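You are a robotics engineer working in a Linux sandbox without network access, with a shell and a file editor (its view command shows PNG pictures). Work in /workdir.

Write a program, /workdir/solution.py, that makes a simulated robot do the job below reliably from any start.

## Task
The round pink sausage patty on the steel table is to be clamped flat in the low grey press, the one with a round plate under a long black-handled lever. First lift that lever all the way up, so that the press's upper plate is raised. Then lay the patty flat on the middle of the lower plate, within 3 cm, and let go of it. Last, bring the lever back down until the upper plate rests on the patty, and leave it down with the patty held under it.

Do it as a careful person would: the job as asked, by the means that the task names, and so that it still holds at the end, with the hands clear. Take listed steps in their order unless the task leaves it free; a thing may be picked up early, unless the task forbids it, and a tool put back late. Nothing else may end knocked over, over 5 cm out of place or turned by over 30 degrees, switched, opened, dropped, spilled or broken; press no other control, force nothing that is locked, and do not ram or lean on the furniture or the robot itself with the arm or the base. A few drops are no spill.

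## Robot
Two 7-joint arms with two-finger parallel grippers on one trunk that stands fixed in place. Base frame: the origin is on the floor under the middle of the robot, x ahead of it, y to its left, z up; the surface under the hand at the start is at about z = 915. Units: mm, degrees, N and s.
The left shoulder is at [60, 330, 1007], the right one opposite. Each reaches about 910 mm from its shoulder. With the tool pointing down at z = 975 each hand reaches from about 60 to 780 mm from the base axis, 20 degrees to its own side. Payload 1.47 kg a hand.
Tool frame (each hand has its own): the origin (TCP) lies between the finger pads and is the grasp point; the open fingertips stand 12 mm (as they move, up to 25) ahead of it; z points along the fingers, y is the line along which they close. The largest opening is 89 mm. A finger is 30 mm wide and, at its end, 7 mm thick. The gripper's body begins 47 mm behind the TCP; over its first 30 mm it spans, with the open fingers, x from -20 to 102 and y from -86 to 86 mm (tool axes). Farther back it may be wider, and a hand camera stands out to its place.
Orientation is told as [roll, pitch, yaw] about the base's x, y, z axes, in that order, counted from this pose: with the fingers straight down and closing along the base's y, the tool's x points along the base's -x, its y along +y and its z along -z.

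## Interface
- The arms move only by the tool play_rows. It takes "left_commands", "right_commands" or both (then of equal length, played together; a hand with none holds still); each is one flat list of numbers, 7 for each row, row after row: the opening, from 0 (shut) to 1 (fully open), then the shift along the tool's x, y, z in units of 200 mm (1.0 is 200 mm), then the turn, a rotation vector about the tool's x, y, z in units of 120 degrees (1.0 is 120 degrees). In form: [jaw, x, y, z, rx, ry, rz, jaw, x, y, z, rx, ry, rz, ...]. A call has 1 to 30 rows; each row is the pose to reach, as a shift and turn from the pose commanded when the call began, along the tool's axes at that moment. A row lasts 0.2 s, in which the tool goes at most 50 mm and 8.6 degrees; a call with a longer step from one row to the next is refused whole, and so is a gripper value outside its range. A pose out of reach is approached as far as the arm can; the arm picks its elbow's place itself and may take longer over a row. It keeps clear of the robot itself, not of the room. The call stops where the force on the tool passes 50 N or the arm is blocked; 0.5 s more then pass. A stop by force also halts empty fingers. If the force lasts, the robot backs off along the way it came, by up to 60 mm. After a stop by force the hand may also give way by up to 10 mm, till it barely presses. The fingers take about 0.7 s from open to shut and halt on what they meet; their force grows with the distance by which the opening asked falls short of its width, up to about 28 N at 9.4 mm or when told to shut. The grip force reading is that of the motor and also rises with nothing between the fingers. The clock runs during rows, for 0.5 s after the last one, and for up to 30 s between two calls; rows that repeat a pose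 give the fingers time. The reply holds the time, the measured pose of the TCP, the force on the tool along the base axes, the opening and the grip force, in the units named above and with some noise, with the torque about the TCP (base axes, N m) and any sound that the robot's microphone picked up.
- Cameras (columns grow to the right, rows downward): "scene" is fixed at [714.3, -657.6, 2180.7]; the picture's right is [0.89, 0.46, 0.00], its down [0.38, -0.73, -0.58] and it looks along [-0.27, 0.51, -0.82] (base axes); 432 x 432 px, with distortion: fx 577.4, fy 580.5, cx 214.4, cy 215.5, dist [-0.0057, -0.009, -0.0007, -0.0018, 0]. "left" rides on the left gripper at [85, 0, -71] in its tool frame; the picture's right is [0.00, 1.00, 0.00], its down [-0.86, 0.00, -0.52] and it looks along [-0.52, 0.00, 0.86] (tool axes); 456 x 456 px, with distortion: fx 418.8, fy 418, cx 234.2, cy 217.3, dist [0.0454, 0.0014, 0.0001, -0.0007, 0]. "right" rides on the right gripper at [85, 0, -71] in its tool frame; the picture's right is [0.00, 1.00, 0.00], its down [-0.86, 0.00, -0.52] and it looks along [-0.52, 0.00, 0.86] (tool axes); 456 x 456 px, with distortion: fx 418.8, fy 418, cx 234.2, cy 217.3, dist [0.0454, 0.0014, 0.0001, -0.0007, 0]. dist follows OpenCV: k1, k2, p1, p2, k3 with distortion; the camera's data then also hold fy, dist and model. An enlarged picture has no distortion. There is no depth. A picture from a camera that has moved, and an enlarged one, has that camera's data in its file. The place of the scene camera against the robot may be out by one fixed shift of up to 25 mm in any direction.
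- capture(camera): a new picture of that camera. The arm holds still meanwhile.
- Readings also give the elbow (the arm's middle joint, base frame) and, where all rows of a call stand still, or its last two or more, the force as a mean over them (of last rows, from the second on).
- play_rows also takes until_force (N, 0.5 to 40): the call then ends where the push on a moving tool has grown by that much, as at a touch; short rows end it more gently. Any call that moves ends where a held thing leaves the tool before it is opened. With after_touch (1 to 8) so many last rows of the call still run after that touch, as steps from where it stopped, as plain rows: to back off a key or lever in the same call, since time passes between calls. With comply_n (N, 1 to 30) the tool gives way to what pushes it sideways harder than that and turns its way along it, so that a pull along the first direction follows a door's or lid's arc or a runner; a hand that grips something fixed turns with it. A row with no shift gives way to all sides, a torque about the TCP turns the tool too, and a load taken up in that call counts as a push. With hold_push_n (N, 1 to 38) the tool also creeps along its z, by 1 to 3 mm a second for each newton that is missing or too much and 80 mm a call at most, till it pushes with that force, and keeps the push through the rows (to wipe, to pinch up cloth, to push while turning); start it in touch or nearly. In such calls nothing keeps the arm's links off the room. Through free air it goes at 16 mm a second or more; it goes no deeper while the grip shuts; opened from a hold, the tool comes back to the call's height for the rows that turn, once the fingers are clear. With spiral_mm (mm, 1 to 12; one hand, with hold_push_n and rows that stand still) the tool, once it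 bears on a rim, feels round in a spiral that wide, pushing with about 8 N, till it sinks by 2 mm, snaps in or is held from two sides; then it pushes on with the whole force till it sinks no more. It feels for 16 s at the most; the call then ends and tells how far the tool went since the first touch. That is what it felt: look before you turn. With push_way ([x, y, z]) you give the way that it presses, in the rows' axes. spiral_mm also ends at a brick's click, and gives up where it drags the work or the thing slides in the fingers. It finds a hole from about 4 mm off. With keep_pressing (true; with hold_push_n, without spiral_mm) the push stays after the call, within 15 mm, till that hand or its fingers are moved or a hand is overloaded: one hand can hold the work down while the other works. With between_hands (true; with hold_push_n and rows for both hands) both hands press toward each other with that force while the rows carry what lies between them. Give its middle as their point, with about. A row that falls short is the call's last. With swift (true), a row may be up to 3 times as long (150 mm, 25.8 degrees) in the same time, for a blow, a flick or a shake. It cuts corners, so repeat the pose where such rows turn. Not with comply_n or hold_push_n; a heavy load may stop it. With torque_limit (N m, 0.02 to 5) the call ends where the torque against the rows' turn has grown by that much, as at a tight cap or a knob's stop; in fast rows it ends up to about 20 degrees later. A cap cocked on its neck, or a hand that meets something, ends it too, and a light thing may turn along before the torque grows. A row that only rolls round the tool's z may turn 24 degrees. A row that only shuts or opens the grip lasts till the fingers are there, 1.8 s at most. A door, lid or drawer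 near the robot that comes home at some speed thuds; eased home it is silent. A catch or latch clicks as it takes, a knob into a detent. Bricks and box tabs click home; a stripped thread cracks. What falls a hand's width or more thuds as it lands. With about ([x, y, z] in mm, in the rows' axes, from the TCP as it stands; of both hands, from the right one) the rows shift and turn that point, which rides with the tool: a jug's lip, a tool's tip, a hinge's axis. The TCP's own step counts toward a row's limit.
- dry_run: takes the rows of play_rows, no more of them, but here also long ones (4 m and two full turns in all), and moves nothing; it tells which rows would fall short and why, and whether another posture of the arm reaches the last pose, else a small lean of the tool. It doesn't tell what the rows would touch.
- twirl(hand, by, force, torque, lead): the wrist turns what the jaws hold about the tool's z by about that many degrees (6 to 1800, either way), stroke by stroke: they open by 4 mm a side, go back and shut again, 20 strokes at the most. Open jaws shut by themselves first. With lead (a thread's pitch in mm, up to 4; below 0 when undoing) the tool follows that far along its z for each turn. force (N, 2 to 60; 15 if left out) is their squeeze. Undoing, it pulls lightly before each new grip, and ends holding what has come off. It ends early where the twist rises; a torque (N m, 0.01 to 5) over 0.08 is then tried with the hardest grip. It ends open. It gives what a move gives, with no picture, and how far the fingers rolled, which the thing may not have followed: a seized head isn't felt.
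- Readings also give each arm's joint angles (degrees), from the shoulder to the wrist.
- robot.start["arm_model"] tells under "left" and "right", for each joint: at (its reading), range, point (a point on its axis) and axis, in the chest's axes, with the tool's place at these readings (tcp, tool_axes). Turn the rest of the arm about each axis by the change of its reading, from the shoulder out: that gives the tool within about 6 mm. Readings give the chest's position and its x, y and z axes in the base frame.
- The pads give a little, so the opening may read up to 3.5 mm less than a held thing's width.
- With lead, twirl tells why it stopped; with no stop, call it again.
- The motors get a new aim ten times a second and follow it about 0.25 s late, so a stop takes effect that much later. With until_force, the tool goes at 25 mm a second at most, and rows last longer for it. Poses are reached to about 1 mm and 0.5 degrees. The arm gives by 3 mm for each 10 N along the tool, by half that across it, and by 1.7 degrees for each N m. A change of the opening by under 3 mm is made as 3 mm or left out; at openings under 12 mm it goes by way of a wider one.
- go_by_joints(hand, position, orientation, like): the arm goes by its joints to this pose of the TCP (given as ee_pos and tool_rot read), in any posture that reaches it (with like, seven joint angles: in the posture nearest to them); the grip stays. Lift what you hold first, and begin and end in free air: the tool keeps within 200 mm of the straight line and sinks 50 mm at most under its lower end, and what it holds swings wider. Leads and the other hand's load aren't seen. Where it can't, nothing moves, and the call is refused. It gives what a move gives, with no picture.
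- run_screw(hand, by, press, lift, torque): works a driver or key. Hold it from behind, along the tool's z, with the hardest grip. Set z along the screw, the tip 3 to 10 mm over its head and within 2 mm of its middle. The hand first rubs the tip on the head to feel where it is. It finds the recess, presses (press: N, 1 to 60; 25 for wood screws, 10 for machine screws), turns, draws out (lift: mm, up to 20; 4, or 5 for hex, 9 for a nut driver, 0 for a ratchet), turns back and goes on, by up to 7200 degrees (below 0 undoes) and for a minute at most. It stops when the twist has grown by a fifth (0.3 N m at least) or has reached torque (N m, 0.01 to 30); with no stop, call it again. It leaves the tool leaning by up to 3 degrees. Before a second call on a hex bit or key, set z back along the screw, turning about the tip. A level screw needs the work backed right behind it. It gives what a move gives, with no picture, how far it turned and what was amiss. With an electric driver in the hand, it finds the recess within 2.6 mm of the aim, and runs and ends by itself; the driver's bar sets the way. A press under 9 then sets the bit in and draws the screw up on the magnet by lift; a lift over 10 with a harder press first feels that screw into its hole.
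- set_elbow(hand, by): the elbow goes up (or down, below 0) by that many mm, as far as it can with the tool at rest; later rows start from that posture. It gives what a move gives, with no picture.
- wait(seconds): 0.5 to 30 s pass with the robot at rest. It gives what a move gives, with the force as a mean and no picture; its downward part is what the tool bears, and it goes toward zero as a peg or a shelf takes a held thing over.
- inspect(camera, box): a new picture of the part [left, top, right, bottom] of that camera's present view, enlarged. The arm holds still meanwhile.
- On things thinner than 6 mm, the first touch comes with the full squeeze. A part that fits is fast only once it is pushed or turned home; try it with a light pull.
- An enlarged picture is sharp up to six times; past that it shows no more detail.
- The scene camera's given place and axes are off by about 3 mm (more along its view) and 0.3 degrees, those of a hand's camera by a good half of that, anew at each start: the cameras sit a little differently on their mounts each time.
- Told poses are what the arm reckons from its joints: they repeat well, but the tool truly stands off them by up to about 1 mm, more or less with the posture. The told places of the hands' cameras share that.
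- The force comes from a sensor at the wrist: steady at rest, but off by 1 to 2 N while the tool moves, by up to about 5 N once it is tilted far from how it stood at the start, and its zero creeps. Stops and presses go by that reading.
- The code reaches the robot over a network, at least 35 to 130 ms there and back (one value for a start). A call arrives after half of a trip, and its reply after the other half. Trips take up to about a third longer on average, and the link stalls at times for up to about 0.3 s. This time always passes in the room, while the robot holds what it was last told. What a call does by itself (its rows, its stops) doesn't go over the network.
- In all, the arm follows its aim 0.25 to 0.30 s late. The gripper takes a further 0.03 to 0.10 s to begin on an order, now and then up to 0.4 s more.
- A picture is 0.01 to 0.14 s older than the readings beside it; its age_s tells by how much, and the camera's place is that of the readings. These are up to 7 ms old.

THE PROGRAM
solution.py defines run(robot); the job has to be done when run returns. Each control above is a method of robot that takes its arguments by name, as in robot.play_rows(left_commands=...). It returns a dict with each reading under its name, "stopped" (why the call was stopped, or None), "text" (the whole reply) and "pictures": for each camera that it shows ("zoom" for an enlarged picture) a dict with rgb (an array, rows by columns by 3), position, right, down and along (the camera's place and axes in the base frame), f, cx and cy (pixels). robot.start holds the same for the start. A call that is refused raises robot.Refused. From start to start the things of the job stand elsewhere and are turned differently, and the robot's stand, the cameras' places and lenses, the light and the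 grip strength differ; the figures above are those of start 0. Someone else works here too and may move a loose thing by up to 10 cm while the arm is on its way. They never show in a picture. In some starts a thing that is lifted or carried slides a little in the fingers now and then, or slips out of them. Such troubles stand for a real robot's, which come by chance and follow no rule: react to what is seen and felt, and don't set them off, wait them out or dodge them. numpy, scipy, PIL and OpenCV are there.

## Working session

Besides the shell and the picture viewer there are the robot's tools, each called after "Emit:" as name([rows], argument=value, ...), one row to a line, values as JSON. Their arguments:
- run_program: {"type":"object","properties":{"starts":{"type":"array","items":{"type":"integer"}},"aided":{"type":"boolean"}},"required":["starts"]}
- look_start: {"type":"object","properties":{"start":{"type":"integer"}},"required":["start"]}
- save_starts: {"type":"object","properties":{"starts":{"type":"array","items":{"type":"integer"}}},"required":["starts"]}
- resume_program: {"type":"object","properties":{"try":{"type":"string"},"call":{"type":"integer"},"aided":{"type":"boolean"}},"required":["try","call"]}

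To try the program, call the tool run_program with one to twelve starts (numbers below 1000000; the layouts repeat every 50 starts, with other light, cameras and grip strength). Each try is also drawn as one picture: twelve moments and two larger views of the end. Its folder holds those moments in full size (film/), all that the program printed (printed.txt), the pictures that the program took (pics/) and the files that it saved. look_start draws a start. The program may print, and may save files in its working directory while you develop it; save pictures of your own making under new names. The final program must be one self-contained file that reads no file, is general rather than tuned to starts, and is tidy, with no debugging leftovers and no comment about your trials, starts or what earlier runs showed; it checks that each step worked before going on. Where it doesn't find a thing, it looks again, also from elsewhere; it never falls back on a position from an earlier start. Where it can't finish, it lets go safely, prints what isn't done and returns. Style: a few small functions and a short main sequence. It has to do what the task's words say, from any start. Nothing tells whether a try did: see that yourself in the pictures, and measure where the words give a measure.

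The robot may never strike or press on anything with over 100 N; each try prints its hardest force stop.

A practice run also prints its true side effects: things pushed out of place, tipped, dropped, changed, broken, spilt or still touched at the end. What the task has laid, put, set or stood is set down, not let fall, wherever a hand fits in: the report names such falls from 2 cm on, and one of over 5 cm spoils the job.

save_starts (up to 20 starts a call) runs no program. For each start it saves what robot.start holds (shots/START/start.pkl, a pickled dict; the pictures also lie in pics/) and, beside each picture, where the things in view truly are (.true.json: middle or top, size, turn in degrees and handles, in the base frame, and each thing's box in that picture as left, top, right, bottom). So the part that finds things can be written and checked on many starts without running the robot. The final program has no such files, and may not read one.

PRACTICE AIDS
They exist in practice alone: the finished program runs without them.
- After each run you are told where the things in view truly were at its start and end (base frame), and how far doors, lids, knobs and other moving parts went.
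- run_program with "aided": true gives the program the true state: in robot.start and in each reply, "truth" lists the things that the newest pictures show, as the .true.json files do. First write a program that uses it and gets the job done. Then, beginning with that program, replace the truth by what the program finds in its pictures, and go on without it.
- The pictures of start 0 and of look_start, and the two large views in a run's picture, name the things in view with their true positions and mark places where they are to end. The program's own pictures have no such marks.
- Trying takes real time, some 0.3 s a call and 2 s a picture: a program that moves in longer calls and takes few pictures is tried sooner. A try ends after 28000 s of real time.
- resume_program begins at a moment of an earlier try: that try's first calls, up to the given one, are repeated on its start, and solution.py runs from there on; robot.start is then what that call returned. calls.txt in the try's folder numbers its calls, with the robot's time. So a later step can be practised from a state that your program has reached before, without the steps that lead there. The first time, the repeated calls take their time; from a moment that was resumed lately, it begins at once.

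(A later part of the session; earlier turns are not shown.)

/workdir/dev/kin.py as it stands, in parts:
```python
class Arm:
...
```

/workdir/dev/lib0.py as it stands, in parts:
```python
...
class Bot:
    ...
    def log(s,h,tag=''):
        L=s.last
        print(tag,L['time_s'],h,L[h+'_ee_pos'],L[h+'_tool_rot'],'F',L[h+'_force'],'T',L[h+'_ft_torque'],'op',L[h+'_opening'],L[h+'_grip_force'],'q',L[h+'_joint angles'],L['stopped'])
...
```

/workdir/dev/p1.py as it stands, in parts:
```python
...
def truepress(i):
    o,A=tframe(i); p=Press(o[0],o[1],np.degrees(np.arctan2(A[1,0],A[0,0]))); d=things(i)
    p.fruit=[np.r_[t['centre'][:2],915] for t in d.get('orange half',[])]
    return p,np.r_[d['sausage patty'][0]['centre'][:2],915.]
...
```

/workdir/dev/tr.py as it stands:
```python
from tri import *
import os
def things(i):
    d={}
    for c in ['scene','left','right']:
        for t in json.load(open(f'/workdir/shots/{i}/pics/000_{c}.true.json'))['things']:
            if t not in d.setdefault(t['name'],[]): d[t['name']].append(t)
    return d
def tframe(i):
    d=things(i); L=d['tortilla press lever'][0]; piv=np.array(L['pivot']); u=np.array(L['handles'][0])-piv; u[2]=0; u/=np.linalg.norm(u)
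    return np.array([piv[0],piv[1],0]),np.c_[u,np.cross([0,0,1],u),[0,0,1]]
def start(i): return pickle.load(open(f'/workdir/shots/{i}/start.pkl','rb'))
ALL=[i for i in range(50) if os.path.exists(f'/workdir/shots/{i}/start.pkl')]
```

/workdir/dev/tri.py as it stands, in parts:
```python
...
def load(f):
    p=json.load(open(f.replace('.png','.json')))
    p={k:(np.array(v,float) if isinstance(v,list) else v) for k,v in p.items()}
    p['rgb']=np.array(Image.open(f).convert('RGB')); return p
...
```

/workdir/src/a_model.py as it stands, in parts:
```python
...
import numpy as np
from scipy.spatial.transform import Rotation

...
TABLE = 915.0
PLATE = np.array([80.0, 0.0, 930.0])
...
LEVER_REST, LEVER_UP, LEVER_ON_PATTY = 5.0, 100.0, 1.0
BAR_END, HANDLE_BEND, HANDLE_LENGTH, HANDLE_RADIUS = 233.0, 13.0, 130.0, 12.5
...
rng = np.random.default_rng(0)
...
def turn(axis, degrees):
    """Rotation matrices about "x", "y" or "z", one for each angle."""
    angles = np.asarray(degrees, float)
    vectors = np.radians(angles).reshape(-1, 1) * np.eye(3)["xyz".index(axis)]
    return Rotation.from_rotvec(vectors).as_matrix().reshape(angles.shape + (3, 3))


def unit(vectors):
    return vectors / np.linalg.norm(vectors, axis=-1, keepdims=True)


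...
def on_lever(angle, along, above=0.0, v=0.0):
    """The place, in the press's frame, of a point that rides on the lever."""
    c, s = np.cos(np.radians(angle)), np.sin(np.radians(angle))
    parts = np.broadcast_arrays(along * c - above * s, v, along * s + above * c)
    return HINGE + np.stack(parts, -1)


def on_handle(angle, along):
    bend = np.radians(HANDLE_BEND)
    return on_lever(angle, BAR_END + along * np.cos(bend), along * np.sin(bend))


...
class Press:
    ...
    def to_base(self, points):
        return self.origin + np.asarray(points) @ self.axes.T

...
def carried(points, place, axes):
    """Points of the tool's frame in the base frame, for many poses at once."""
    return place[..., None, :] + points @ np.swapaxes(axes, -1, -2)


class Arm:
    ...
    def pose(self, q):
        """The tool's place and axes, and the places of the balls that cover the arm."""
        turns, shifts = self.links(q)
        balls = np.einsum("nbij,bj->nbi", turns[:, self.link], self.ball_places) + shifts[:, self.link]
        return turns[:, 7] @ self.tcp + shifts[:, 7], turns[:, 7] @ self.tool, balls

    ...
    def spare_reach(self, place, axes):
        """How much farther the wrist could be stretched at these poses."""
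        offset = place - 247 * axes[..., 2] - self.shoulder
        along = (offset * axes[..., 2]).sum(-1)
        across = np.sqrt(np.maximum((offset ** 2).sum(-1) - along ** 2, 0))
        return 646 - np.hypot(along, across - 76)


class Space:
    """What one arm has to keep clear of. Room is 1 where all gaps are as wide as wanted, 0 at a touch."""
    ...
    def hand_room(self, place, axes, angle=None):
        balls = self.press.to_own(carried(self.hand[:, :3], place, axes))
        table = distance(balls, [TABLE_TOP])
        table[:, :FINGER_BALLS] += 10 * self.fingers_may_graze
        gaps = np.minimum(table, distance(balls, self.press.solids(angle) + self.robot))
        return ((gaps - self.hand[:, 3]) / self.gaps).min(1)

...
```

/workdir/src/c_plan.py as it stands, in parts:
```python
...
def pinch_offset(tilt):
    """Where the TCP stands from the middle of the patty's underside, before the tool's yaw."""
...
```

View /workdir/pics/m_hard.png

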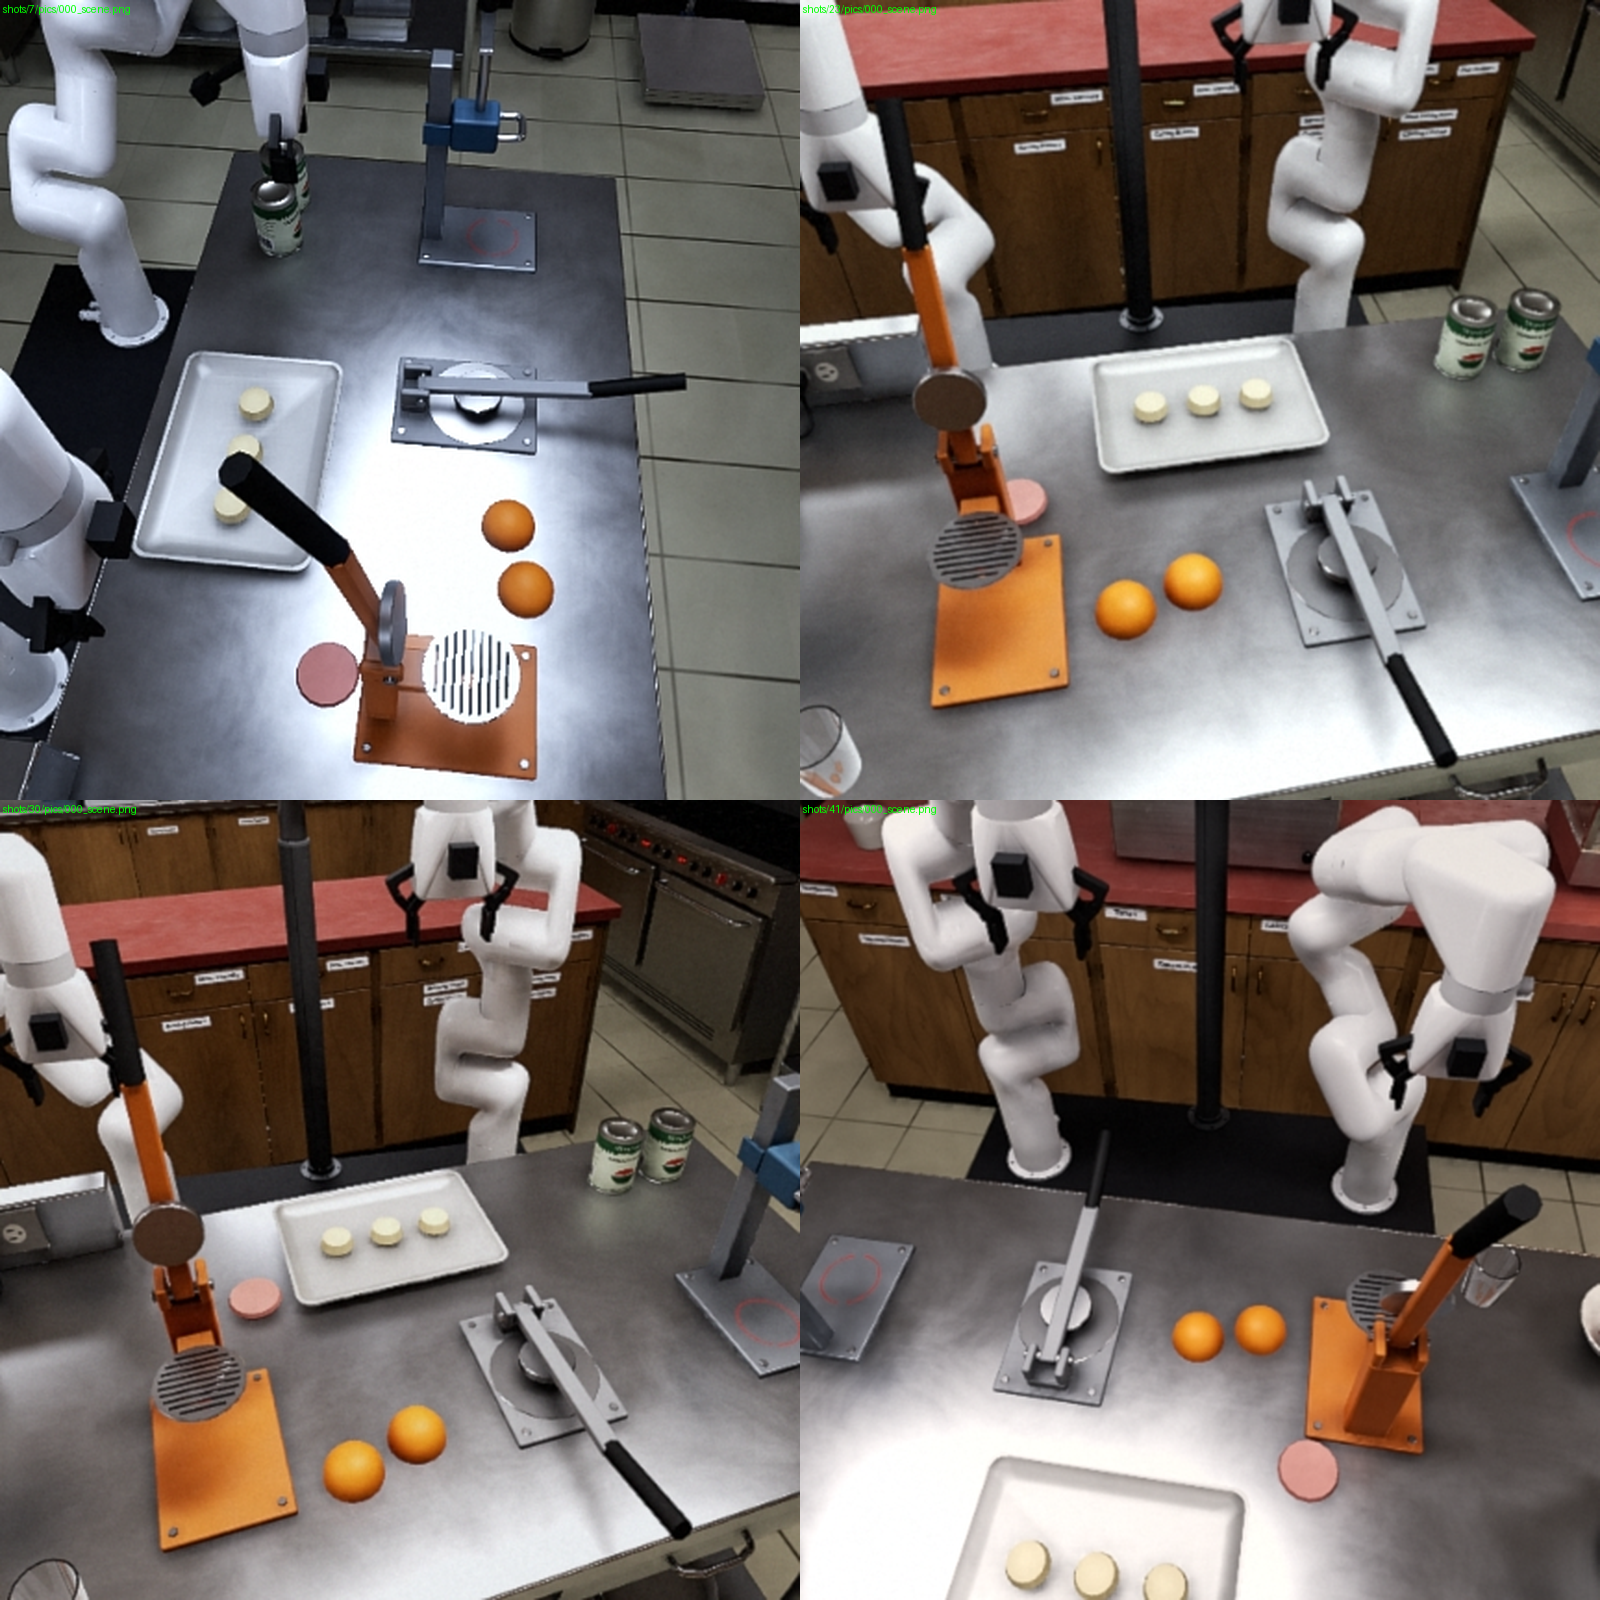

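```bash
cd /workdir/dev; cat > p2.py <<'E'
from p1 import *
def grid(space,press,c):
    T,Y=np.meshgrid(np.arange(-60,61,10.),np.arange(-180,180,15.),indexing='ij'); t,y=T.ravel(),Y.ravel()
    H=turn('z',y); axes=H@turn('y',t)@TOOL_DOWN; pl=c+np.einsum('nij,nj->ni',H,pinch_offset(t))
    r=np.minimum.reduce([space.hand_room(pl-b*axes[...,2],axes) for b in (0,35,85)]).clip(-0.9,0.9)
    sp=space.arm.spare_reach(pl,axes)
    for a,row,sr in zip(T[:,0],r.reshape(T.shape),sp.reshape(T.shape)):
        print(f'{a:4.0f}',' '.join((' . ' if v<=0 else f'{v*10:2.0f}'+(' ' if w>0 else 'x')) for v,w in zip(row,sr)))
for i in map(int,sys.argv[1:]):
    s=start(i); press,patty=truepress(i); press.angle=100
    h,o=('right','left') if i in (7,23,30) else ('left','right')
    sp=Space(press,Arm(s,h),Arm(s,o),PARKED,89)
    print(i,'pick');print('    ',' '.join(f'{y:3.0f}' for y in np.arange(-180,180,15.)%360)); grid(sp,press,patty); print('lay'); grid(sp,press,press.to_base(PLATE))
E
OMP_NUM_THREADS=1 python3 p2.py 7 23 30 41
```

```text
7 pick
     180 195 210 225 240 255 270 285 300 315 330 345   0  15  30  45  60  75  90 105 120 135 150 165
 -60  .   .   .   .   .   .   .   .   .   .   .   .   .   .   .   .   .   .   .   .   .   .   .   . 
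 -50  .   .   .   .   .   .   .   .   .   .   .   .   .   .   .   .   .   .   .   .   .   .   .   . 
 -40  .   .   .   .   .   .   .   .   .   4   4   4   4   4   4   4   .   .   .   .   .   .   .   . 
 -30  .   .   .   .   .   .   .   .   .   8   9   9   9   9   9   5   .   .   .   .   .   .   .   . 
 -20  .   .   .   .   .   .   .   .   2   7   9   9   9   9   9   4   .   .   .   .   .   .   .   . 
 -10  .   .   .   .   .   .   .   .   .   2   8   6   6   7   6   .   .   .   .   .   .   .   .   . 
   0  .   .   2   .   .   .   .   .   .   .   .   .   .   .   .   .   .   .   .   .   .   .   .   . 
  10  .   .   .   .   .   .   .   .   .   .   .   .   .   .   .   .   .   .   .   .   .   .   .   . 
  20  .   .   .   4   .   .   .   .   .   .   .   .   .   .   .   .   .   .   .   .   1   .   .   . 
  30  .   .   1   5   .   .   .   .   .   .   .   .   .   .   .   .   .   .   .   .   .   2   .   . 
  40  9   9   9   6   .   .   .   .   .   .   .   .   .   .   .   .   .   .   .   .   .   8   9   9 
  50  9   4   9   3   .   .   .   .   .   .   .   .   .   .   .   .   .   .   .   .   .   9   9   9 
  60  .   .   .   .   .   .   .   .   .   .   .   .   .   .   .   .   .   .   .   .   .   7   8   8 
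lay
 -60  .   .   .   .   .   .   .   .   .   .   .   .   .   .   .   .   .   .   .   .   .   .   .   . 
 -50  .   .   .   .   .   .   .   .   .   .   .   .   .   .   .   .   .   .   .   .   .   .   .   . 
 -40  9x  9x  8x  9x  9x  .   .   .   .   .   .   .   .   .   .   .   .   .   .   3   9x  7x  9x  9x
 -30  9x  9x  9x  9x  7x  .   .   .   .   .   .   .   .   .   .   .   .   .   .   1x  9x  9x  9x  9x
 -20  9x  9x  9x  9x  5x  .   .   .   .   .   .   .   .   .   .   .   .   .   .   .   8x  9x  9x  9x
 -10  9x  9x  9x  9x  .   .   .   .   .   .   .   .   .   .   .   .   .   .   .   .   3x  9x  9x  9x
   0  5x  6x  9x  4x  .   .   .   .   .   1x  .   .   .   .   .   4x  .   .   .   .   .   8x  8x  6x
  10  .   .   .   .   .   .   .   .   3x  1x  .   .   .   .   .   5x  .   .   .   .   .   .   .   . 
  20  .   .   .   .   .   .   .   .   8x  7x  2x  .   .   .   3x  9x  5x  .   .   .   .   .   .   . 
  30  .   .   .   .   .   .   .   1x  9x  9x  9x  9x  9x  9x  9x  9x  7x  .   .   .   .   .   .   . 
  40  .   .   .   .   .   .   .   3   9x  9x  9x  9x  9x  9x  9x  9x  9x  .   .   .   .   .   .   . 
  50  .   .   .   .   .   .   .   5   9x  9x  9x  9x  9x  9x  9x  9x  9x  1x  .   .   .   .   .   . 
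  60  .   .   .   .   .   .   .   7   9x  9x  9x  9x  9x  9x  9x  9x  9x  3x  .   .   .   .   .   . 
23 pick
     180 195 210 225 240 255 270 285 300 315 330 345   0  15  30  45  60  75  90 105 120 135 150 165
 -60  .   .   .   .   .   .   .   .   .   .   .   .   .   .   .   .   .   .   .   .   .   .   .   . 
 -50  .   .   .   .   .   .   .   .   .   .   .   .   .   .   .   .   .   .   .   .   .   .   .   . 
 -40  .   .   .   .   .   .   1   .   .   .   4   4   4   .   1   4   4   .   .   .   .   .   .   . 
 -30  .   .   .   .   .   .   .   1   2   6   9   9   9   5   8   9   9   .   .   .   .   .   .   . 
 -20  .   .   .   .   .   .   .   9   9   9   9   9   9   9   9   9   9   .   .   .   .   .   .   . 
 -10  .   .   .   .   .   .   .   3   9   9   9   9   9   9   9   9   4   .   .   .   .   1   .   . 
   0  .   .   6   9   .   .   .   .   9   9   9   9   9   9   9   9   .   .   .   .   9   1   .   . 
  10  .   .   3   9   4   .   .   .   .   1   .   .   .   .   .   .   .   .   .   3   9   4   .   . 
  20  0   1   6   9   9   .   .   .   .   .   .   .   .   .   .   .   .   .   .   9   9   9   5   2 
  30  9   9   9   9   9   .   .   .   .   .   .   .   .   .   .   .   .   .   .   9   9   9   9   9 
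  40  9   9   9   9   9   .   .   .   .   .   .   .   .   .   .   .   .   .   4   9   9   9   9   9 
  50  9   .   .   8   .   .   .   .   .   .   .   .   .   .   .   .   .   .   7   6   9   9   9   9 
  60  7   .   .   .   .   .   .   .   .   .   .   .   .   .   .   .   .   .   2   .   .   5   8   8 
lay
 -60  .   .   .   .   .   .   .   .   .   .   .   .   .   .   .   .   .   .   .   .   .   .   .   . 
 -50  .   .   .   .   .   .   .   .   .   .   .   .   .   .   .   .   .   .   .   .   .   .   .   . 
 -40  9x  9x  9x  7x  9x  3x  .   .   .   .   .   .   .   .   .   .   .   .   .   .   9x  9x  8x  9x
 -30  9x  9x  9x  9x  9x  2x  .   .   .   .   .   .   .   .   .   .   .   .   .   .   6x  9x  9x  9x
 -20  9x  9x  9x  9x  9x  .   .   .   .   .   .   .   .   .   .   .   .   .   .   .   4x  9x  9x  9x
 -10  9x  9x  9x  9x  4x  .   .   .   .   .   .   .   .   .   .   .   .   .   .   .   .   9x  9x  9x
   0  5x  5x  8x  9x  .   .   .   .   .   2x  .   .   .   .   .   0x  .   .   .   .   .   2x  9x  6x
  10  .   .   .   .   .   .   .   .   .   5x  .   .   .   .   .   0x  4x  .   .   .   .   .   .   . 
  20  .   .   .   .   .   .   .   .   4x  9x  4x  .   .   .   2x  6x  9x  .   .   .   .   .   .   . 
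  30  .   .   .   .   .   .   .   .   6x  9x  9x  9x  9x  9x  9x  9x  9x  2x  .   .   .   .   .   . 
  40  .   .   .   .   .   .   .   .   9x  9x  9x  9x  9x  9x  9x  9x  9x  3x  .   .   .   .   .   . 
  50  .   .   .   .   .   .   .   0x  9x  9x  9x  9x  9x  9x  9x  9x  9x  6x  .   .   .   .   .   . 
  60  .   .   .   .   .   .   .   2x  9x  9x  9x  9x  9x  9x  9x  9x  9x  8x  .   .   .   .   .   . 
30 pick
     180 195 210 225 240 255 270 285 300 315 330 345   0  15  30  45  60  75  90 105 120 135 150 165
 -60  .   .   .   .   .   .   .   .   .   .   .   .   .   .   .   .   .   .   .   .   .   .   .   . 
 -50  .   .   .   .   .   .   .   .   .   .   .   .   .   .   .   .   .   .   .   .   .   .   .   . 
 -40  .   .   .   2   0   .   .   .   .   .   .   .   .   .   4   .   .   4   4   4   4   .   .   . 
 -30  .   .   .   2   5   1   1   .   .   .   0   .   .   .   3   .   .   9   9   9   9   8   .   . 
 -20  .   .   .   1   9   9   9   4   2   4   .   .   .   .   1   0   7   9   9   9   9   9   3   . 
 -10  .   .   .   1   9   9   9   9   9   9   .   .   .   .   .   7   9   9   9   9   9   9   5   . 
   0  .   .   .   4   9   9   9   9   9   9   2   .   .   .   .   4   9   9   9   9   9   9   2   . 
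  10  .   .   .   7   9   9   9   9   9   9   5   .   .   .   .   1   9   9   9   9   9   9   .   . 
  20  .   .   1   9   9   9   9   9   9   9   7   .   .   .   .   1   9   9   9   9   9   9   .   . 
  30  .   .   3   9   9   9   9   9   9   8   .   .   .   .   .   2   9   9   9   9   9   9   0   . 
  40  .   .   4   .   4   9   9   9   9   .   .   .   .   .   .   2   8   9   9   8   8   6   .   . 
  50  .   .   .   .   .   7   8   8   7   .   .   .   .   .   .   .   3   3   3   .   .   1   .   . 
  60  .   .   .   .   .   .   .   .   3   .   .   .   .   .   .   .   .   .   .   .   .   .   .   . 
lay
 -60  .   .   .   .   .   .   .   .   .   .   .   .   .   .   .   .   .   .   .   .   .   .   .   . 
 -50  .   .   .   .   .   .   .   .   .   .   .   .   .   .   .   .   .   .   .   .   .   .   .   . 
 -40  9x  9x  9x  7x  9x  5x  .   .   .   .   .   .   .   .   .   .   .   .   .   .   7x  9x  7x  9x
 -30  9x  9x  9x  9x  9x  3x  .   .   .   .   .   .   .   .   .   .   .   .   .   .   5x  9x  9x  9x
 -20  9x  9x  9x  9x  9x  .   .   .   .   .   .   .   .   .   .   .   .   .   .   .   2x  9x  9x  9x
 -10  9x  9x  9x  9x  6x  .   .   .   .   .   0x  .   .   .   .   1x  .   .   .   .   .   9x  9x  9x
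   0  5x  5x  7x  9x  .   .   .   .   .   0x  .   .   .   .   .   .   .   .   .   .   .   0x  9x  7x
  10  .   .   .   1x  .   .   .   .   .   7x  .   .   .   .   .   .   6x  .   .   .   .   .   0x  . 
  20  .   .   .   .   .   .   .   .   2x  9x  4x  0x  .   .   1x  5x  9x  .   .   .   .   .   .   . 
  30  .   .   .   .   .   .   .   .   5x  9x  9x  9x  9x  9x  9x  9x  9x  3x  .   .   .   .   .   . 
  40  .   .   .   .   .   .   .   .   7x  9x  9x  9x  9x  9x  9x  9x  9x  5x  .   .   .   .   .   . 
  50  .   .   .   .   .   .   .   .   9x  9x  9x  9x  9x  9x  9x  9x  9x  8x  .   .   .   .   .   . 
  60  .   .   .   .   .   .   .   0x  9x  9x  9x  9x  9x  9x  9x  9x  9x  9x  .   .   .   .   .   . 
41 pick
     180 195 210 225 240 255 270 285 300 315 330 345   0  15  30  45  60  75  90 105 120 135 150 165
 -60  .   .   .   .   .   .   .   .   .   .   .   .   .   .   .   .   .   .   .   .   .   .   .   . 
 -50  .   .   .   .   .   .   .   .   .   .   .   .   .   .   .   .   .   .   .   .   .   .   .   . 
 -40  4x  4x  4x  4x  .   .   .   .   .   .   .   .   .   .   .   .   .   .   .   .   .   .   .   4x
 -30  9x  9x  9x  3x  .   .   .   .   .   .   .   .   .   .   .   .   .   .   .   2   1x  1x  2x  9x
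 -20  9x  9x  9x  .   .   .   .   .   .   .   .   .   .   .   .   .   .   .   0   6   9   9x  9x  9x
 -10  9   9   6   .   .   .   .   .   .   .   .   .   .   .   .   .   .   .   .   2   9   9   9   9 
   0  8   8   .   .   .   .   .   .   .   .   .   .   3   8   .   .   .   .   .   .   6   1   0   5 
  10  .   .   .   .   .   .   .   2   .   .   .   .   9   9   6   .   .   .   .   .   .   .   .   . 
  20  .   .   .   .   .   .   0   6   1   .   .   1x  9x  9x  9x  .   .   .   .   .   .   .   .   . 
  30  .   .   .   .   .   .   .   5   7x  3x  3x  5x  9x  9x  9x  3x  .   .   .   .   .   .   .   . 
  40  .   .   .   .   .   .   .   7x  9x  9x  9x  9x  9x  9x  9x  6x  .   .   .   .   .   .   .   . 
  50  .   .   .   .   .   .   .   5x  3x  3x  7x  9x  8x  9x  9x  4x  .   .   .   .   .   .   .   . 
  60  .   .   .   0   .   .   .   .   .   .   .   8x  4x  .   .   2x  .   .   .   .   .   .   .   . 
lay
 -60  .   .   .   .   .   .   .   .   .   .   .   .   .   .   .   .   .   .   .   .   .   .   .   . 
 -50  .   .   .   .   .   .   .   .   .   .   .   .   .   .   .   .   .   .   .   .   .   .   .   . 
 -40  .   .   .   .   .   .   .   2   9   7   9   9   9   9   9   8   9x  0x  .   .   .   .   .   . 
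 -30  .   .   .   .   .   .   .   1   9   9   9   9   9   9   9   9   8   .   .   .   .   .   .   . 
 -20  .   .   .   .   .   .   .   .   8   9   9   9   9   9   9   9   6   .   .   .   .   .   .   . 
 -10  .   .   .   .   .   .   .   .   2   9   9   9   9   9   9   9   .   .   .   .   .   .   .   . 
   0  .   .   .   4   .   .   .   .   .   7   8   6   5   6   9   5   .   .   .   .   .   2   .   . 
  10  .   .   .   4   .   .   .   .   .   .   .   .   .   .   .   .   .   .   .   .   2   2   .   . 
  20  .   .   3   8   6   .   .   .   .   .   .   .   .   .   .   .   .   .   .   .   8   7   2   . 
  30  9   9   9   9   8   .   .   .   .   .   .   .   .   .   .   .   .   .   .   1   9   9   9   9 
  40  9   9   9   9   9x  0x  .   .   .   .   .   .   .   .   .   .   .   .   .   2   9   9   9   9 
  50  9   9   9   9   9x  2x  .   .   .   .   .   .   .   .   .   .   .   .   .   4   9   9   9   9 
  60  9   9   9   9   9x  4x  .   .   .   .   .   .   .   .   .   .   .   .   .   6   9   9   9   9 
```

```bash
cd /workdir; cat dev/tri.py; ls runs/004_start2 runs/004_start2/pics runs/005_start2/pics; cat shots/0/pics/000_scene.true.json | head -60
```

```text
import sys; sys.path.insert(0,'/workdir/dev')
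from lib0 import *
import json
from PIL import Image
def load(f):
    p=json.load(open(f.replace('.png','.json')))
    p={k:(np.array(v,float) if isinstance(v,list) else v) for k,v in p.items()}
    p['rgb']=np.array(Image.open(f).convert('RGB')); return p
def ray(pic,uv):
    K=np.array([[pic['f'],0,pic['cx']],[0,pic.get('fy',pic['f']),pic['cy']],[0,0,1]])
    n=cv2.undistortPoints(np.array(uv,float).reshape(-1,1,2),K,np.array(pic.get('dist',np.zeros(5)),float)).reshape(-1,2)
    d=n[:,:1]*pic['right']+n[:,1:]*pic['down']+pic['along']
    return d/np.linalg.norm(d,axis=1)[:,None]
def tri(obs):
    A=np.zeros((3,3));b=np.zeros(3);L=[]
    for p,uv in obs:
        d=ray(p,uv)[0];M=np.eye(3)-np.outer(d,d);A+=M;b+=M@p['position'];L.append((M,p['position']))
    X=np.linalg.solve(A,b)
    return X,max(np.linalg.norm(M@(X-o)) for M,o in L)
def onz(p,uv,z):
    d=ray(p,uv); return p['position']+d*((z-p['position'][2])/d[:,2:])
runs/004_start2:
a.pkl
b.pkl
c.pkl
calls.txt
d.pkl
e.pkl
f.pkl
film
film.png
g.pkl
h.pkl
i.pkl
j.pkl
k.pkl
pics
printed.txt
solution.py
z1.pkl

runs/004_start2/pics:
000_left.json
000_left.png
000_right.json
000_right.png
000_scene.json
000_scene.png
001_zoom.json
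001_zoom.png
004_left.json
004_left.png
006_left.json
006_left.png
009_left.json
009_left.png
011_left.json
011_left.png
013_left.json
013_left.png
016_left.json
016_left.png
017_right.json
017_right.png
018_scene.json
018_scene.png
020_left.json
020_left.png
023_right.json
023_right.png
025_right.json
025_right.png

runs/005_start2/pics:
000_left.json
000_left.png
000_right.json
000_right.png
000_scene.json
000_scene.png
002_right.json
002_right.png
003_zoom.json
003_zoom.png
007_right.json
007_right.png
009_right.json
009_right.png
010_zoom.json
010_zoom.png
017_scene.json
017_scene.png
018_right.json
018_right.png
022_scene.json
022_scene.png
023_right.json
023_right.png
031_scene.json
031_scene.png
033_scene.json
033_scene.png
034_right.json
034_right.png
038_scene.json
038_scene.png
040_scene.json
040_scene.png
041_right.json
041_right.png
042_zoom.json
042_zoom.png
043_zoom.json
043_zoom.png
045_right.json
045_right.png
047_right.json
047_right.png
048_zoom.json
048_zoom.png
{"time_s": 0.0, "things": [{"name": "tortilla press lever", "centre": [398.0, -71.0, 978.0], "handles": [[255.0, -59.0, 1007.0]], "moves": "turns", "axis": [-0.08, -1.0, 0.0], "pivot": [561.0, -84.0, 962.0], "now": 95.0, "shut_open": [0.0, 102.0], "box": [145, 225, 281, 318]}, {"name": "sausage patty", "centre": [648.0, 218.0, 921.0], "size": [78.0, 78.0, 13.0], "yaw": 73.0, "tilt": 0, "foot_top_z": [915.0, 928.0], "box": [338, 226, 367, 252]}, {"name": "tortilla press plate", "top": [481.0, -78.0, 930.0], "size": [90.0, 90.0], "yaw": -95.0}, {"name": "can opener head", "centre": [488.0, -419.0, 1147.0], "handles": [[419.0, -414.0, 1150.0]], "moves": "slides", "axis": [0.0, 0.0, -1.0], "now": 0.0, "shut_open": [0.0, 85.0], "box": [129, 370, 214, 437]}, {"name": "citrus press lever", "centre": [625.0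, 332.0, 1294.0], "handles": [[667.0, 329.0, 1434.0]], "moves": "turns", "axis": [-0.08, -1.0, 0.0], "pivot": [595.0, 334.0, 1132.0], "now": -0.0, "shut_open": [0.0, 110.0], "box": [362, 47, 434, 149]}, {"name": "can opener crank", "centre": [479.0, -473.0, 1274.0], "handles": [[476.0, -509.0, 1305.0]], "moves": "turns", "axis": [0.0, 0.0, -1.0], "pivot": [484.0, -419.0, 1215.0], "now": 0.0, "shut_open": [0.0, 360.0], "box": [115, 370, 171, 436]}, {"name": "orange half", "centre": [490.0, 196.0, 933.0], "size": [74.0, 74.0, 37.0], "yaw": -95.0, "tilt": 0, "foot_top_z": [915.0, 952.0], "box": [278, 208, 306, 234]}, {"name": "juice glass", "centre": [390.0, 522.0, 958.0], "size": [64.0, 61.0, 85.0], "yaw": -95.0, "tilt": 0, "foot_top_z": [915.0, 1000.0], "box": [296, 101, 320, 136]}, {"name": "orange half", "centre": [507.0, 108.0, 933.0], "size": [74.0, 74.0, 37.0], "yaw": -95.0, "tilt": 0, "foot_top_z": [915.0, 952.0], "box": [271, 236, 300, 263]}]}
```

```bash
cd /workdir; cat > src/b_vision.py <<'E'


# ---------------------------------------------------------------- seeing

def project(picture, points):
    """Row and column at which a picture shows points of the base frame."""
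    frame = np.array([picture["right"], picture["down"], picture["along"]])
    x, y, depth = np.moveaxis((points - picture["position"]) @ frame.T, -1, 0)
    x, y = x / np.maximum(depth, 1), y / np.maximum(depth, 1)
    k1, k2, p1, p2 = picture.get("dist", np.zeros(4))[:4]
    square = np.minimum(x * x + y * y, 1)
    gain = 1 + (k1 + k2 * square) * square + 2 * (p1 * y + p2 * x)
    return np.array([picture["cy"] + picture.get("fy", picture["f"]) * (y * gain + p1 * square),
                     picture["cx"] + picture["f"] * (x * gain + p2 * square)])


def sample(image, pixels):
    return map_coordinates(image, pixels, order=1)


def blur(image, picture, place, size):
    """The image smoothed over a length that is measured at the given place."""
    pixels = size * picture["f"] / np.linalg.norm(place - picture["position"])
    return cv2.GaussianBlur(image, (0, 0), max(pixels, 0.7))


def brightness(picture):
    return np.log(picture["rgb"].max(2).astype(np.float32) + 20)


def grid(*ranges):
    return np.stack(np.meshgrid(*ranges, indexing="ij"), -1).reshape(-1, len(ranges))


def ring(radius, count):
    return turn("z", np.arange(count) * 360 / count) @ [radius, 0, 0]


def posed(poses, points):
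    """Points of the press's frame in the base frame, for rows of x, y, yaw and lever angle."""
    return carried(points, poses[:, :3] * [1, 1, 0], turn("z", poses[:, 2]))


def press_edges(poses, camera):
    """Short pieces of the press's edges, as their two ends in the base frame."""
    corners = np.array([[-41, -74.5, 925], [169, -74.5, 925], [169, 74.5, 925], [-41, 74.5, 925]])
    base = np.linspace(corners, np.roll(corners, 1, 0), 11).swapaxes(0, 1)
    plate = PLATE + ring(72, 24)[np.arange(25) % 24]
    fine_plate = PLATE + ring(72, 720)[np.arange(0, 720, 30)[:, None] + [0, 1]]
    angle = poses[:, 3:]
    bar = [posed(poses, on_lever(angle, np.linspace(40, 228, 12), 8, v)) for v in (-11, 11)]
    axis = posed(poses, on_handle(angle, np.linspace(5, HANDLE_LENGTH - 5, 10)))
    across = HANDLE_RADIUS * unit(np.cross(axis[:, -1:] - axis[:, :1], axis - camera))
    ends = posed(poses, on_handle(angle, np.array([0, HANDLE_LENGTH])))
    lines = [posed(poses, side) for side in base] + bar + [axis + across, axis - across]
    lines += [ends[:, k, None] + across[:, k, None] * np.linspace(-0.7, 0.7, 4)[:, None] for k in (0, -1)]
    return (np.concatenate([line[:, :-1] for line in lines] + [posed(poses, fine_plate[:, 0])], 1),
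            np.concatenate([line[:, 1:] for line in lines] + [posed(poses, fine_plate[:, 1])], 1))


def press_match(picture, image, poses):
    """How well the image's edges run along the press's at each pose."""
    a, b = (project(picture, ends) for ends in press_edges(poses, picture["position"]))
    along = (b - a) / np.maximum(np.hypot(*(b - a)), 1e-6)
    slope = [sample(part, (a + b) / 2) for part in np.gradient(image)]
    across = np.abs(slope[0] * along[1] - slope[1] * along[0])
    lengthwise = np.abs(slope[0] * along[0] + slope[1] * along[1])
    return (np.sqrt(across) - np.sqrt(lengthwise)).mean(1)


def fit_press(picture, poses, sizes):
    """The best pose near the given ones, with ever less smoothing, and how well it matches."""
    for size in sizes:
        image = blur(brightness(picture), picture, posed(poses[:1], PLATE[None])[0, 0], size)
        for spread in (1.0, 0.5):
            match = np.concatenate([press_match(picture, image, part)
                                    for part in np.array_split(poses, len(poses) // 2000 + 1)])
            best = poses[np.argsort(-match)[:12]]
            steps = rng.normal(0, size * spread, (360, 4)) * [1, 1, 0.3, 0.3]
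            steps[:, :2] -= np.radians(steps[:, 2:3]) * turn("z", best[0, 2])[:2, 1] * 120
            poses = np.r_[best, np.tile(best, (30, 1)) + steps]
    return best[0], match.max()


def search_press(picture):
    """Poses at which a dark handle would lie at the end of a brighter bar."""
    handle = on_handle(LEVER_REST, np.array([65, 15, 115]))
    bar = on_lever(LEVER_REST, np.array([218, 170, 120, 60]), 8)
    image = blur(brightness(picture), picture, np.array([500, 0, TABLE]), 3)
    spots = grid(np.arange(50, 1150, 6), np.arange(-600, 600, 6), [handle[0, 2]])
    level = sample(image, project(picture, spots))
    spots = spots[(level > 0) & (level < np.percentile(level[level > 0], 40))]
    found = []
    for yaw in np.arange(0, 360, 1.5):
        shifts = (np.r_[handle, bar] - handle[0]) @ turn("z", yaw).T
        level = sample(image, project(picture, spots[:, None] + shifts))
        contrast = np.median(level[:, 3:], 1) - level[:, :3].max(1)
        contrast = np.minimum(contrast, level[:, 3] - level[:, 1]) * (level.min(1) > 0)
        keep = contrast > 0.35
        hinges = spots[keep, :2] - turn("z", yaw)[:2, 0] * handle[0, 0]
        found.append(np.c_[hinges, np.full((keep.sum(), 2), [yaw, LEVER_REST])])
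    return np.concatenate(found)
E
sed -i 's/^from scipy.spatial.transform import Rotation/from scipy.ndimage import map_coordinates\nfrom scipy.spatial.transform import Rotation/' src/a_model.py
cd dev; cat > v1.py <<'E'
from tr import *
import time
for f in 'a_model b_vision c_plan'.split(): exec(open(f'/workdir/src/{f}.py').read())
np.set_printoptions(suppress=True,precision=1,linewidth=170)
def truepose(i):
    o,A=tframe(i); return np.array([o[0],o[1],np.degrees(np.arctan2(A[1,0],A[0,0])),5.])
def overlay(pic,pose,k=2):
    im=cv2.resize(pic['rgb'],None,fx=k,fy=k,interpolation=cv2.INTER_CUBIC)
    a,b=(project(pic,e)[:,0] for e in press_edges(pose[None],pic['position']))
    for r,c in ((a+b)/2).T: cv2.circle(im,(int((c+.5)*k),int((r+.5)*k)),1,(255,0,0),-1)
    return im
if __name__=='__main__':
  for i in (list(map(int,sys.argv[1:])) or ALL):
    pic=start(i)['pictures']['scene']; t=time.time()
    c=search_press(pic); t1=time.time()-t
    p,m=fit_press(pic,c,(4,2.5,1.5)); e=p-truepose(i); e[2]=(e[2]+180)%360-180
    print(i,len(c),e,f'{m:.3f} {t1:.1f} {time.time()-t:.1f}',flush=True)
E
OMP_NUM_THREADS=1 python3 v1.py 0 1 2 7 23 41
```

```text
0 144325 [ 7.3  7.2 -0.7  0.8] 0.229 4.3 12.0
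1 97975 [ 1.2 10.2  0.5  1. ] 0.274 1.5 4.6
2 114616 [-15.3  -3.1   0.9   2. ] 0.305 2.4 7.0
7 129104 [13.3 -4.  -0.2  1.2] 0.291 2.4 6.0
23 165599 [-17.9  -5.9   1.1  -2.3] 0.241 2.0 9.3
41 159318 [-26.9   3.   -1.4   2.3] 0.220 2.9 8.9
```

```bash
cd /workdir/dev; cat > v2.py <<'E'
from v1 import *
res={}
for i in map(int,sys.argv[2:]) if sys.argv[2:] else ALL[int(sys.argv[1])::2]:
    pic=start(i)['pictures']['scene']; t=time.time()
    c=search_press(pic)
    p,m=fit_press(pic,c,(4,2.5,1.5)); e=p-truepose(i); e[2]=(e[2]+180)%360-180
    far=c[(np.linalg.norm(c[:,:2]-p[:2],axis=1)>60)|(np.abs((c[:,2]-p[2]+180)%360-180)>20)]
    p2,m2=fit_press(pic,far,(4,2.5,1.5))
    image = blur(brightness(pic), pic, np.array([500, 0, TABLE]), 3)
    lv=sample(image,project(pic,posed(p[None],np.r_[on_handle(p[3], np.array([65, 15, 115])),on_lever(p[3], np.array([218, 170, 120, 60]), 8)])[0]))
    spots = grid(np.arange(50, 1150, 6), np.arange(-600, 600, 6), [1000]); l=sample(image,project(pic,spots)); l=l[l>0]
    print(i,len(c),e,f'{m:.3f} second {m2:.3f}',lv,f'pct {(l<lv[0]).mean():.2f}',flush=True); res[i]=p
pickle.dump(res,open(f'scenefit{sys.argv[1]}.pkl','wb'))
E
export OMP_NUM_THREADS=1; python3 v2.py 0 > v2a.txt & python3 v2.py 1 > v2b.txt; wait; sort -n v2a.txt v2b.txt
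```

```text
0 144325 [ 7.3  7.2 -0.7  0.8] 0.229 second 0.126 [3.9 3.9 3.9 5.2 5.3 5.3 5.3] pct 0.11
1 97975 [ 1.2 10.1  0.4  1.2] 0.276 second 0.149 [4.3 4.2 4.2 5.4 5.5 5.5 5.5] pct 0.18
2 114616 [-15.3  -3.1   0.9   2. ] 0.305 second 0.138 [4.2 4.2 4.1 5.4 5.4 5.4 5.4] pct 0.16
3 133327 [ 9.   9.2 -1.   2.9] 0.234 second 0.121 [4.1 4.1 4.  5.4 5.4 5.4 5.4] pct 0.20
4 112791 [  0.4 -11.    0.1   0.7] 0.219 second 0.132 [4.3 4.2 4.3 5.4 5.4 5.4 5.4] pct 0.23
5 156438 [-20.8  12.1   1.6   2.1] 0.232 second 0.111 [4.2 4.2 4.1 5.5 5.5 5.5 5.5] pct 0.20
6 109352 [12.6 -2.7  0.5 -0.9] 0.323 second 0.142 [3.8 3.8 3.8 5.3 5.4 5.4 5.4] pct 0.04
7 129104 [13.1 -3.5 -0.4  1.3] 0.290 second 0.155 [3.7 3.7 3.7 5.3 5.4 5.4 5.3] pct 0.05
8 101440 [ 8.9 -1.5  1.1  2. ] 0.261 second 0.157 [4.4 4.4 4.4 5.5 5.5 5.5 5.5] pct 0.20
9 155103 [-16.4  11.9  -0.8   2.5] 0.242 second 0.136 [4.2 4.2 4.2 5.4 5.4 5.5 5.5] pct 0.24
10 118824 [ 8.8 16.7 -0.6  2.5] 0.247 second 0.187 [4.  4.  4.  5.4 5.4 5.4 5.4] pct 0.21
11 142540 [-11.5  15.1  -0.6   2.1] 0.197 second 0.106 [3.9 3.9 3.9 5.3 5.4 5.4 5.4] pct 0.21
12 110474 [-11.3   3.7  -0.    0. ] 0.268 second 0.138 [4.1 4.1 4.  5.4 5.4 5.4 5.4] pct 0.11
13 87072 [ 6.4 -8.6  0.1 -1.7] 0.217 second 0.135 [3.8 3.8 3.7 5.3 5.3 5.3 5.3] pct 0.12
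14 116565 [-577.8  -67.5  -92.3   -0.2] 0.215 second 0.211 [3.7 3.5 3.4 4.9 4.9 4.9 5. ] pct 0.11
15 106733 [-15.3  -5.4   0.7   3. ] 0.241 second 0.114 [4.1 4.  4.1 5.4 5.4 5.4 5.4] pct 0.18
16 99498 [  2.2 -16.1   0.3   0.8] 0.232 second 0.175 [4.1 4.  4.1 5.4 5.4 5.4 5.4] pct 0.21
17 121752 [-4.6 11.3 -0.5  0.8] 0.308 second 0.147 [4.2 4.2 4.1 5.4 5.4 5.4 5.4] pct 0.15
18 140768 [ 9.9  9.1 -1.   1.4] 0.249 second 0.121 [4.1 4.1 4.1 5.4 5.4 5.4 5.4] pct 0.16
19 127005 [-22.6   3.2  -0.8   2.7] 0.324 second 0.133 [4.4 4.4 4.3 5.5 5.5 5.5 5.5] pct 0.21
20 146876 [14.9  2.3 -0.6  2.6] 0.215 second 0.103 [4.3 4.3 4.  5.5 5.5 5.5 5.5] pct 0.26
21 148609 [ -4.9 -18.2  -0.3   2.1] 0.224 second 0.119 [4.2 4.2 4.1 5.4 5.4 5.4 5.4] pct 0.23
22 103808 [-14.2  -2.    0.5   1. ] 0.208 second 0.124 [4.2 4.1 4.2 5.4 5.5 5.5 5.5] pct 0.14
23 165599 [-17.8  -4.1  -0.7   0.7] 0.240 second 0.155 [4.  3.9 4.1 5.4 5.4 5.4 5.4] pct 0.05
24 144707 [ 0.6  2.7 -0.7  1.5] 0.225 second 0.122 [4.1 4.1 4.1 5.4 5.4 5.4 5.5] pct 0.20
25 162897 [13.8  4.5 -0.6  3.2] 0.211 second 0.143 [4.2 4.2 4.2 5.4 5.5 5.5 5.5] pct 0.20
26 124925 [-28.8  -6.3   0.2  -0. ] 0.264 second 0.125 [4.  4.2 3.9 5.4 5.4 5.4 5.5] pct 0.11
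27 149667 [-18.1  19.4  -0.9   1.5] 0.243 second 0.127 [4.3 4.3 4.2 5.5 5.5 5.5 5.5] pct 0.19
28 161070 [  7.1 -13.2  -0.7   0.9] 0.240 second 0.118 [4.1 4.  4.  5.4 5.4 5.4 5.4] pct 0.21
29 117958 [-4.4 12.2 -0.2  1. ] 0.243 second 0.127 [4.  3.9 4.1 5.3 5.4 5.4 5.4] pct 0.17
30 140901 [6.6 4.7 0.3 0. ] 0.274 second 0.153 [3.9 3.8 3.9 5.3 5.4 5.3 5.4] pct 0.03
31 103172 [-7.5 17.6 -0.5  3.1] 0.265 second 0.108 [4.5 4.5 4.3 5.5 5.6 5.6 5.6] pct 0.17
33 98254 [ 6.5  0.5 -0.   0.5] 0.231 second 0.128 [4.  3.9 4.1 5.3 5.3 5.4 5.4] pct 0.18
34 109095 [ 6.4 -3.1 -0.1 -0.7] 0.256 second 0.199 [4.1 4.  4.1 5.4 5.4 5.4 5.4] pct 0.20
35 144751 [-10.6   6.2   0.5   2.4] 0.255 second 0.164 [4.2 4.2 4.2 5.4 5.4 5.4 5.4] pct 0.23
36 107145 [ 3.6 10.6 -0.5  0.2] 0.225 second 0.192 [4.1 4.1 4.  5.4 5.5 5.5 5.5] pct 0.22
37 94363 [  5.8 -16.8   0.4   2.4] 0.292 second 0.118 [4.2 4.2 4.2 5.4 5.5 5.5 5.5] pct 0.12
38 135028 [10.2  4.   0.2  0.2] 0.281 second 0.126 [4.  3.9 4.  5.3 5.3 5.3 5.3] pct 0.19
39 110110 [ 10.6 -11.7  -0.5   0.8] 0.317 second 0.131 [4.3 4.3 4.2 5.4 5.5 5.5 5.5] pct 0.14
40 167601 [-19.2  -6.4  -1.    1.6] 0.220 second 0.137 [4.1 4.1 4.  5.4 5.4 5.5 5.5] pct 0.17
41 159318 [-26.6   2.6  -1.3   1.2] 0.220 second 0.122 [3.9 3.9 3.7 5.3 5.3 5.3 5.4] pct 0.15
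42 123537 [  2.5 -26.    0.5  -0.8] 0.255 second 0.135 [4.2 4.5 4.1 5.5 5.5 5.5 5.5] pct 0.14
43 155463 [-19.5  -4.5  -0.7  -0.8] 0.294 second 0.137 [3.8 3.7 3.8 5.2 5.2 5.2 5.2] pct 0.09
44 118515 [ 0.3 17.1  0.5  1.7] 0.263 second 0.153 [4.2 4.2 4.1 5.4 5.4 5.4 5.4] pct 0.15
45 143842 [-2.1 24.9  1.   2.6] 0.251 second 0.123 [4.2 4.2 4.3 5.4 5.5 5.5 5.5] pct 0.22
46 100542 [-11.2  -6.1  -0.2  -0.4] 0.224 second 0.169 [3.9 3.8 3.9 5.2 5.3 5.3 5.2] pct 0.18
47 120055 [ 9.1 14.2 -0.1 -0.5] 0.224 second 0.149 [4.1 4.1 3.9 5.4 5.5 5.5 5.5] pct 0.15
48 96030 [-19.9  -5.4   0.4  -0.7] 0.269 second 0.117 [3.8 3.8 3.6 5.4 5.4 5.4 5.3] pct 0.10
49 129343 [ -0.4 -16.2   0.2   1.9] 0.224 second 0.112 [4.3 4.3 4.3 5.5 5.5 5.5 5.5] pct 0.22
```

```bash
cd /workdir/dev; cat > v3.py <<'E'
from v1 import *
sys.path.insert(0,'/workdir'); 
tp=truepose(2); ims=[]
for f in '004_left 006_left 009_left 011_left 013_left 016_left 017_right 020_left 023_right 025_right'.split():
    pic=load(f'/workdir/runs/004_start2/pics/{f}.png')
    c=tp+rng.uniform(-1,1,(3000,4))*[30,30,3,2]
    p,m=fit_press(pic,c,(4,2.5,1.5,0.8)); print(f,p-tp,f'{m:.3f}',np.linalg.norm(pic['position']-[560,-13,930]).round())
    ims.append(overlay(pic,tp))
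Image.fromarray(np.vstack([np.hstack(ims[:2]),np.hstack([ims[2],ims[6]])])).save('/workdir/pics/ov1.png')
E
OMP_NUM_THREADS=1 python3 v3.py
```

```text
004_left [-0.1  0.   0.4 -1.1] 0.229 427.0
006_left [-0.4 -1.3 -0.8  1.9] 0.206 371.0
009_left [ 0.1 -1.4  0.1 -2.3] 0.295 452.0
011_left [ 1.9  0.9  1.3 -1.3] 0.228 392.0
013_left [ 0.2  4.1  1.  -0. ] 0.154 348.0
016_left [-1.1  3.1 -0.1  0.2] 0.164 297.0
017_right [ 24.5 -37.2  -0.1   2.3] 0.043 583.0
020_left [ 23.8 -10.   -1.5  -0.4] 0.000 456.0
023_right [-6.  -6.4  4.4  0.4] 0.016 598.0
025_right [ 2.  -3.6  0.1  0.1] 0.216 538.0
```

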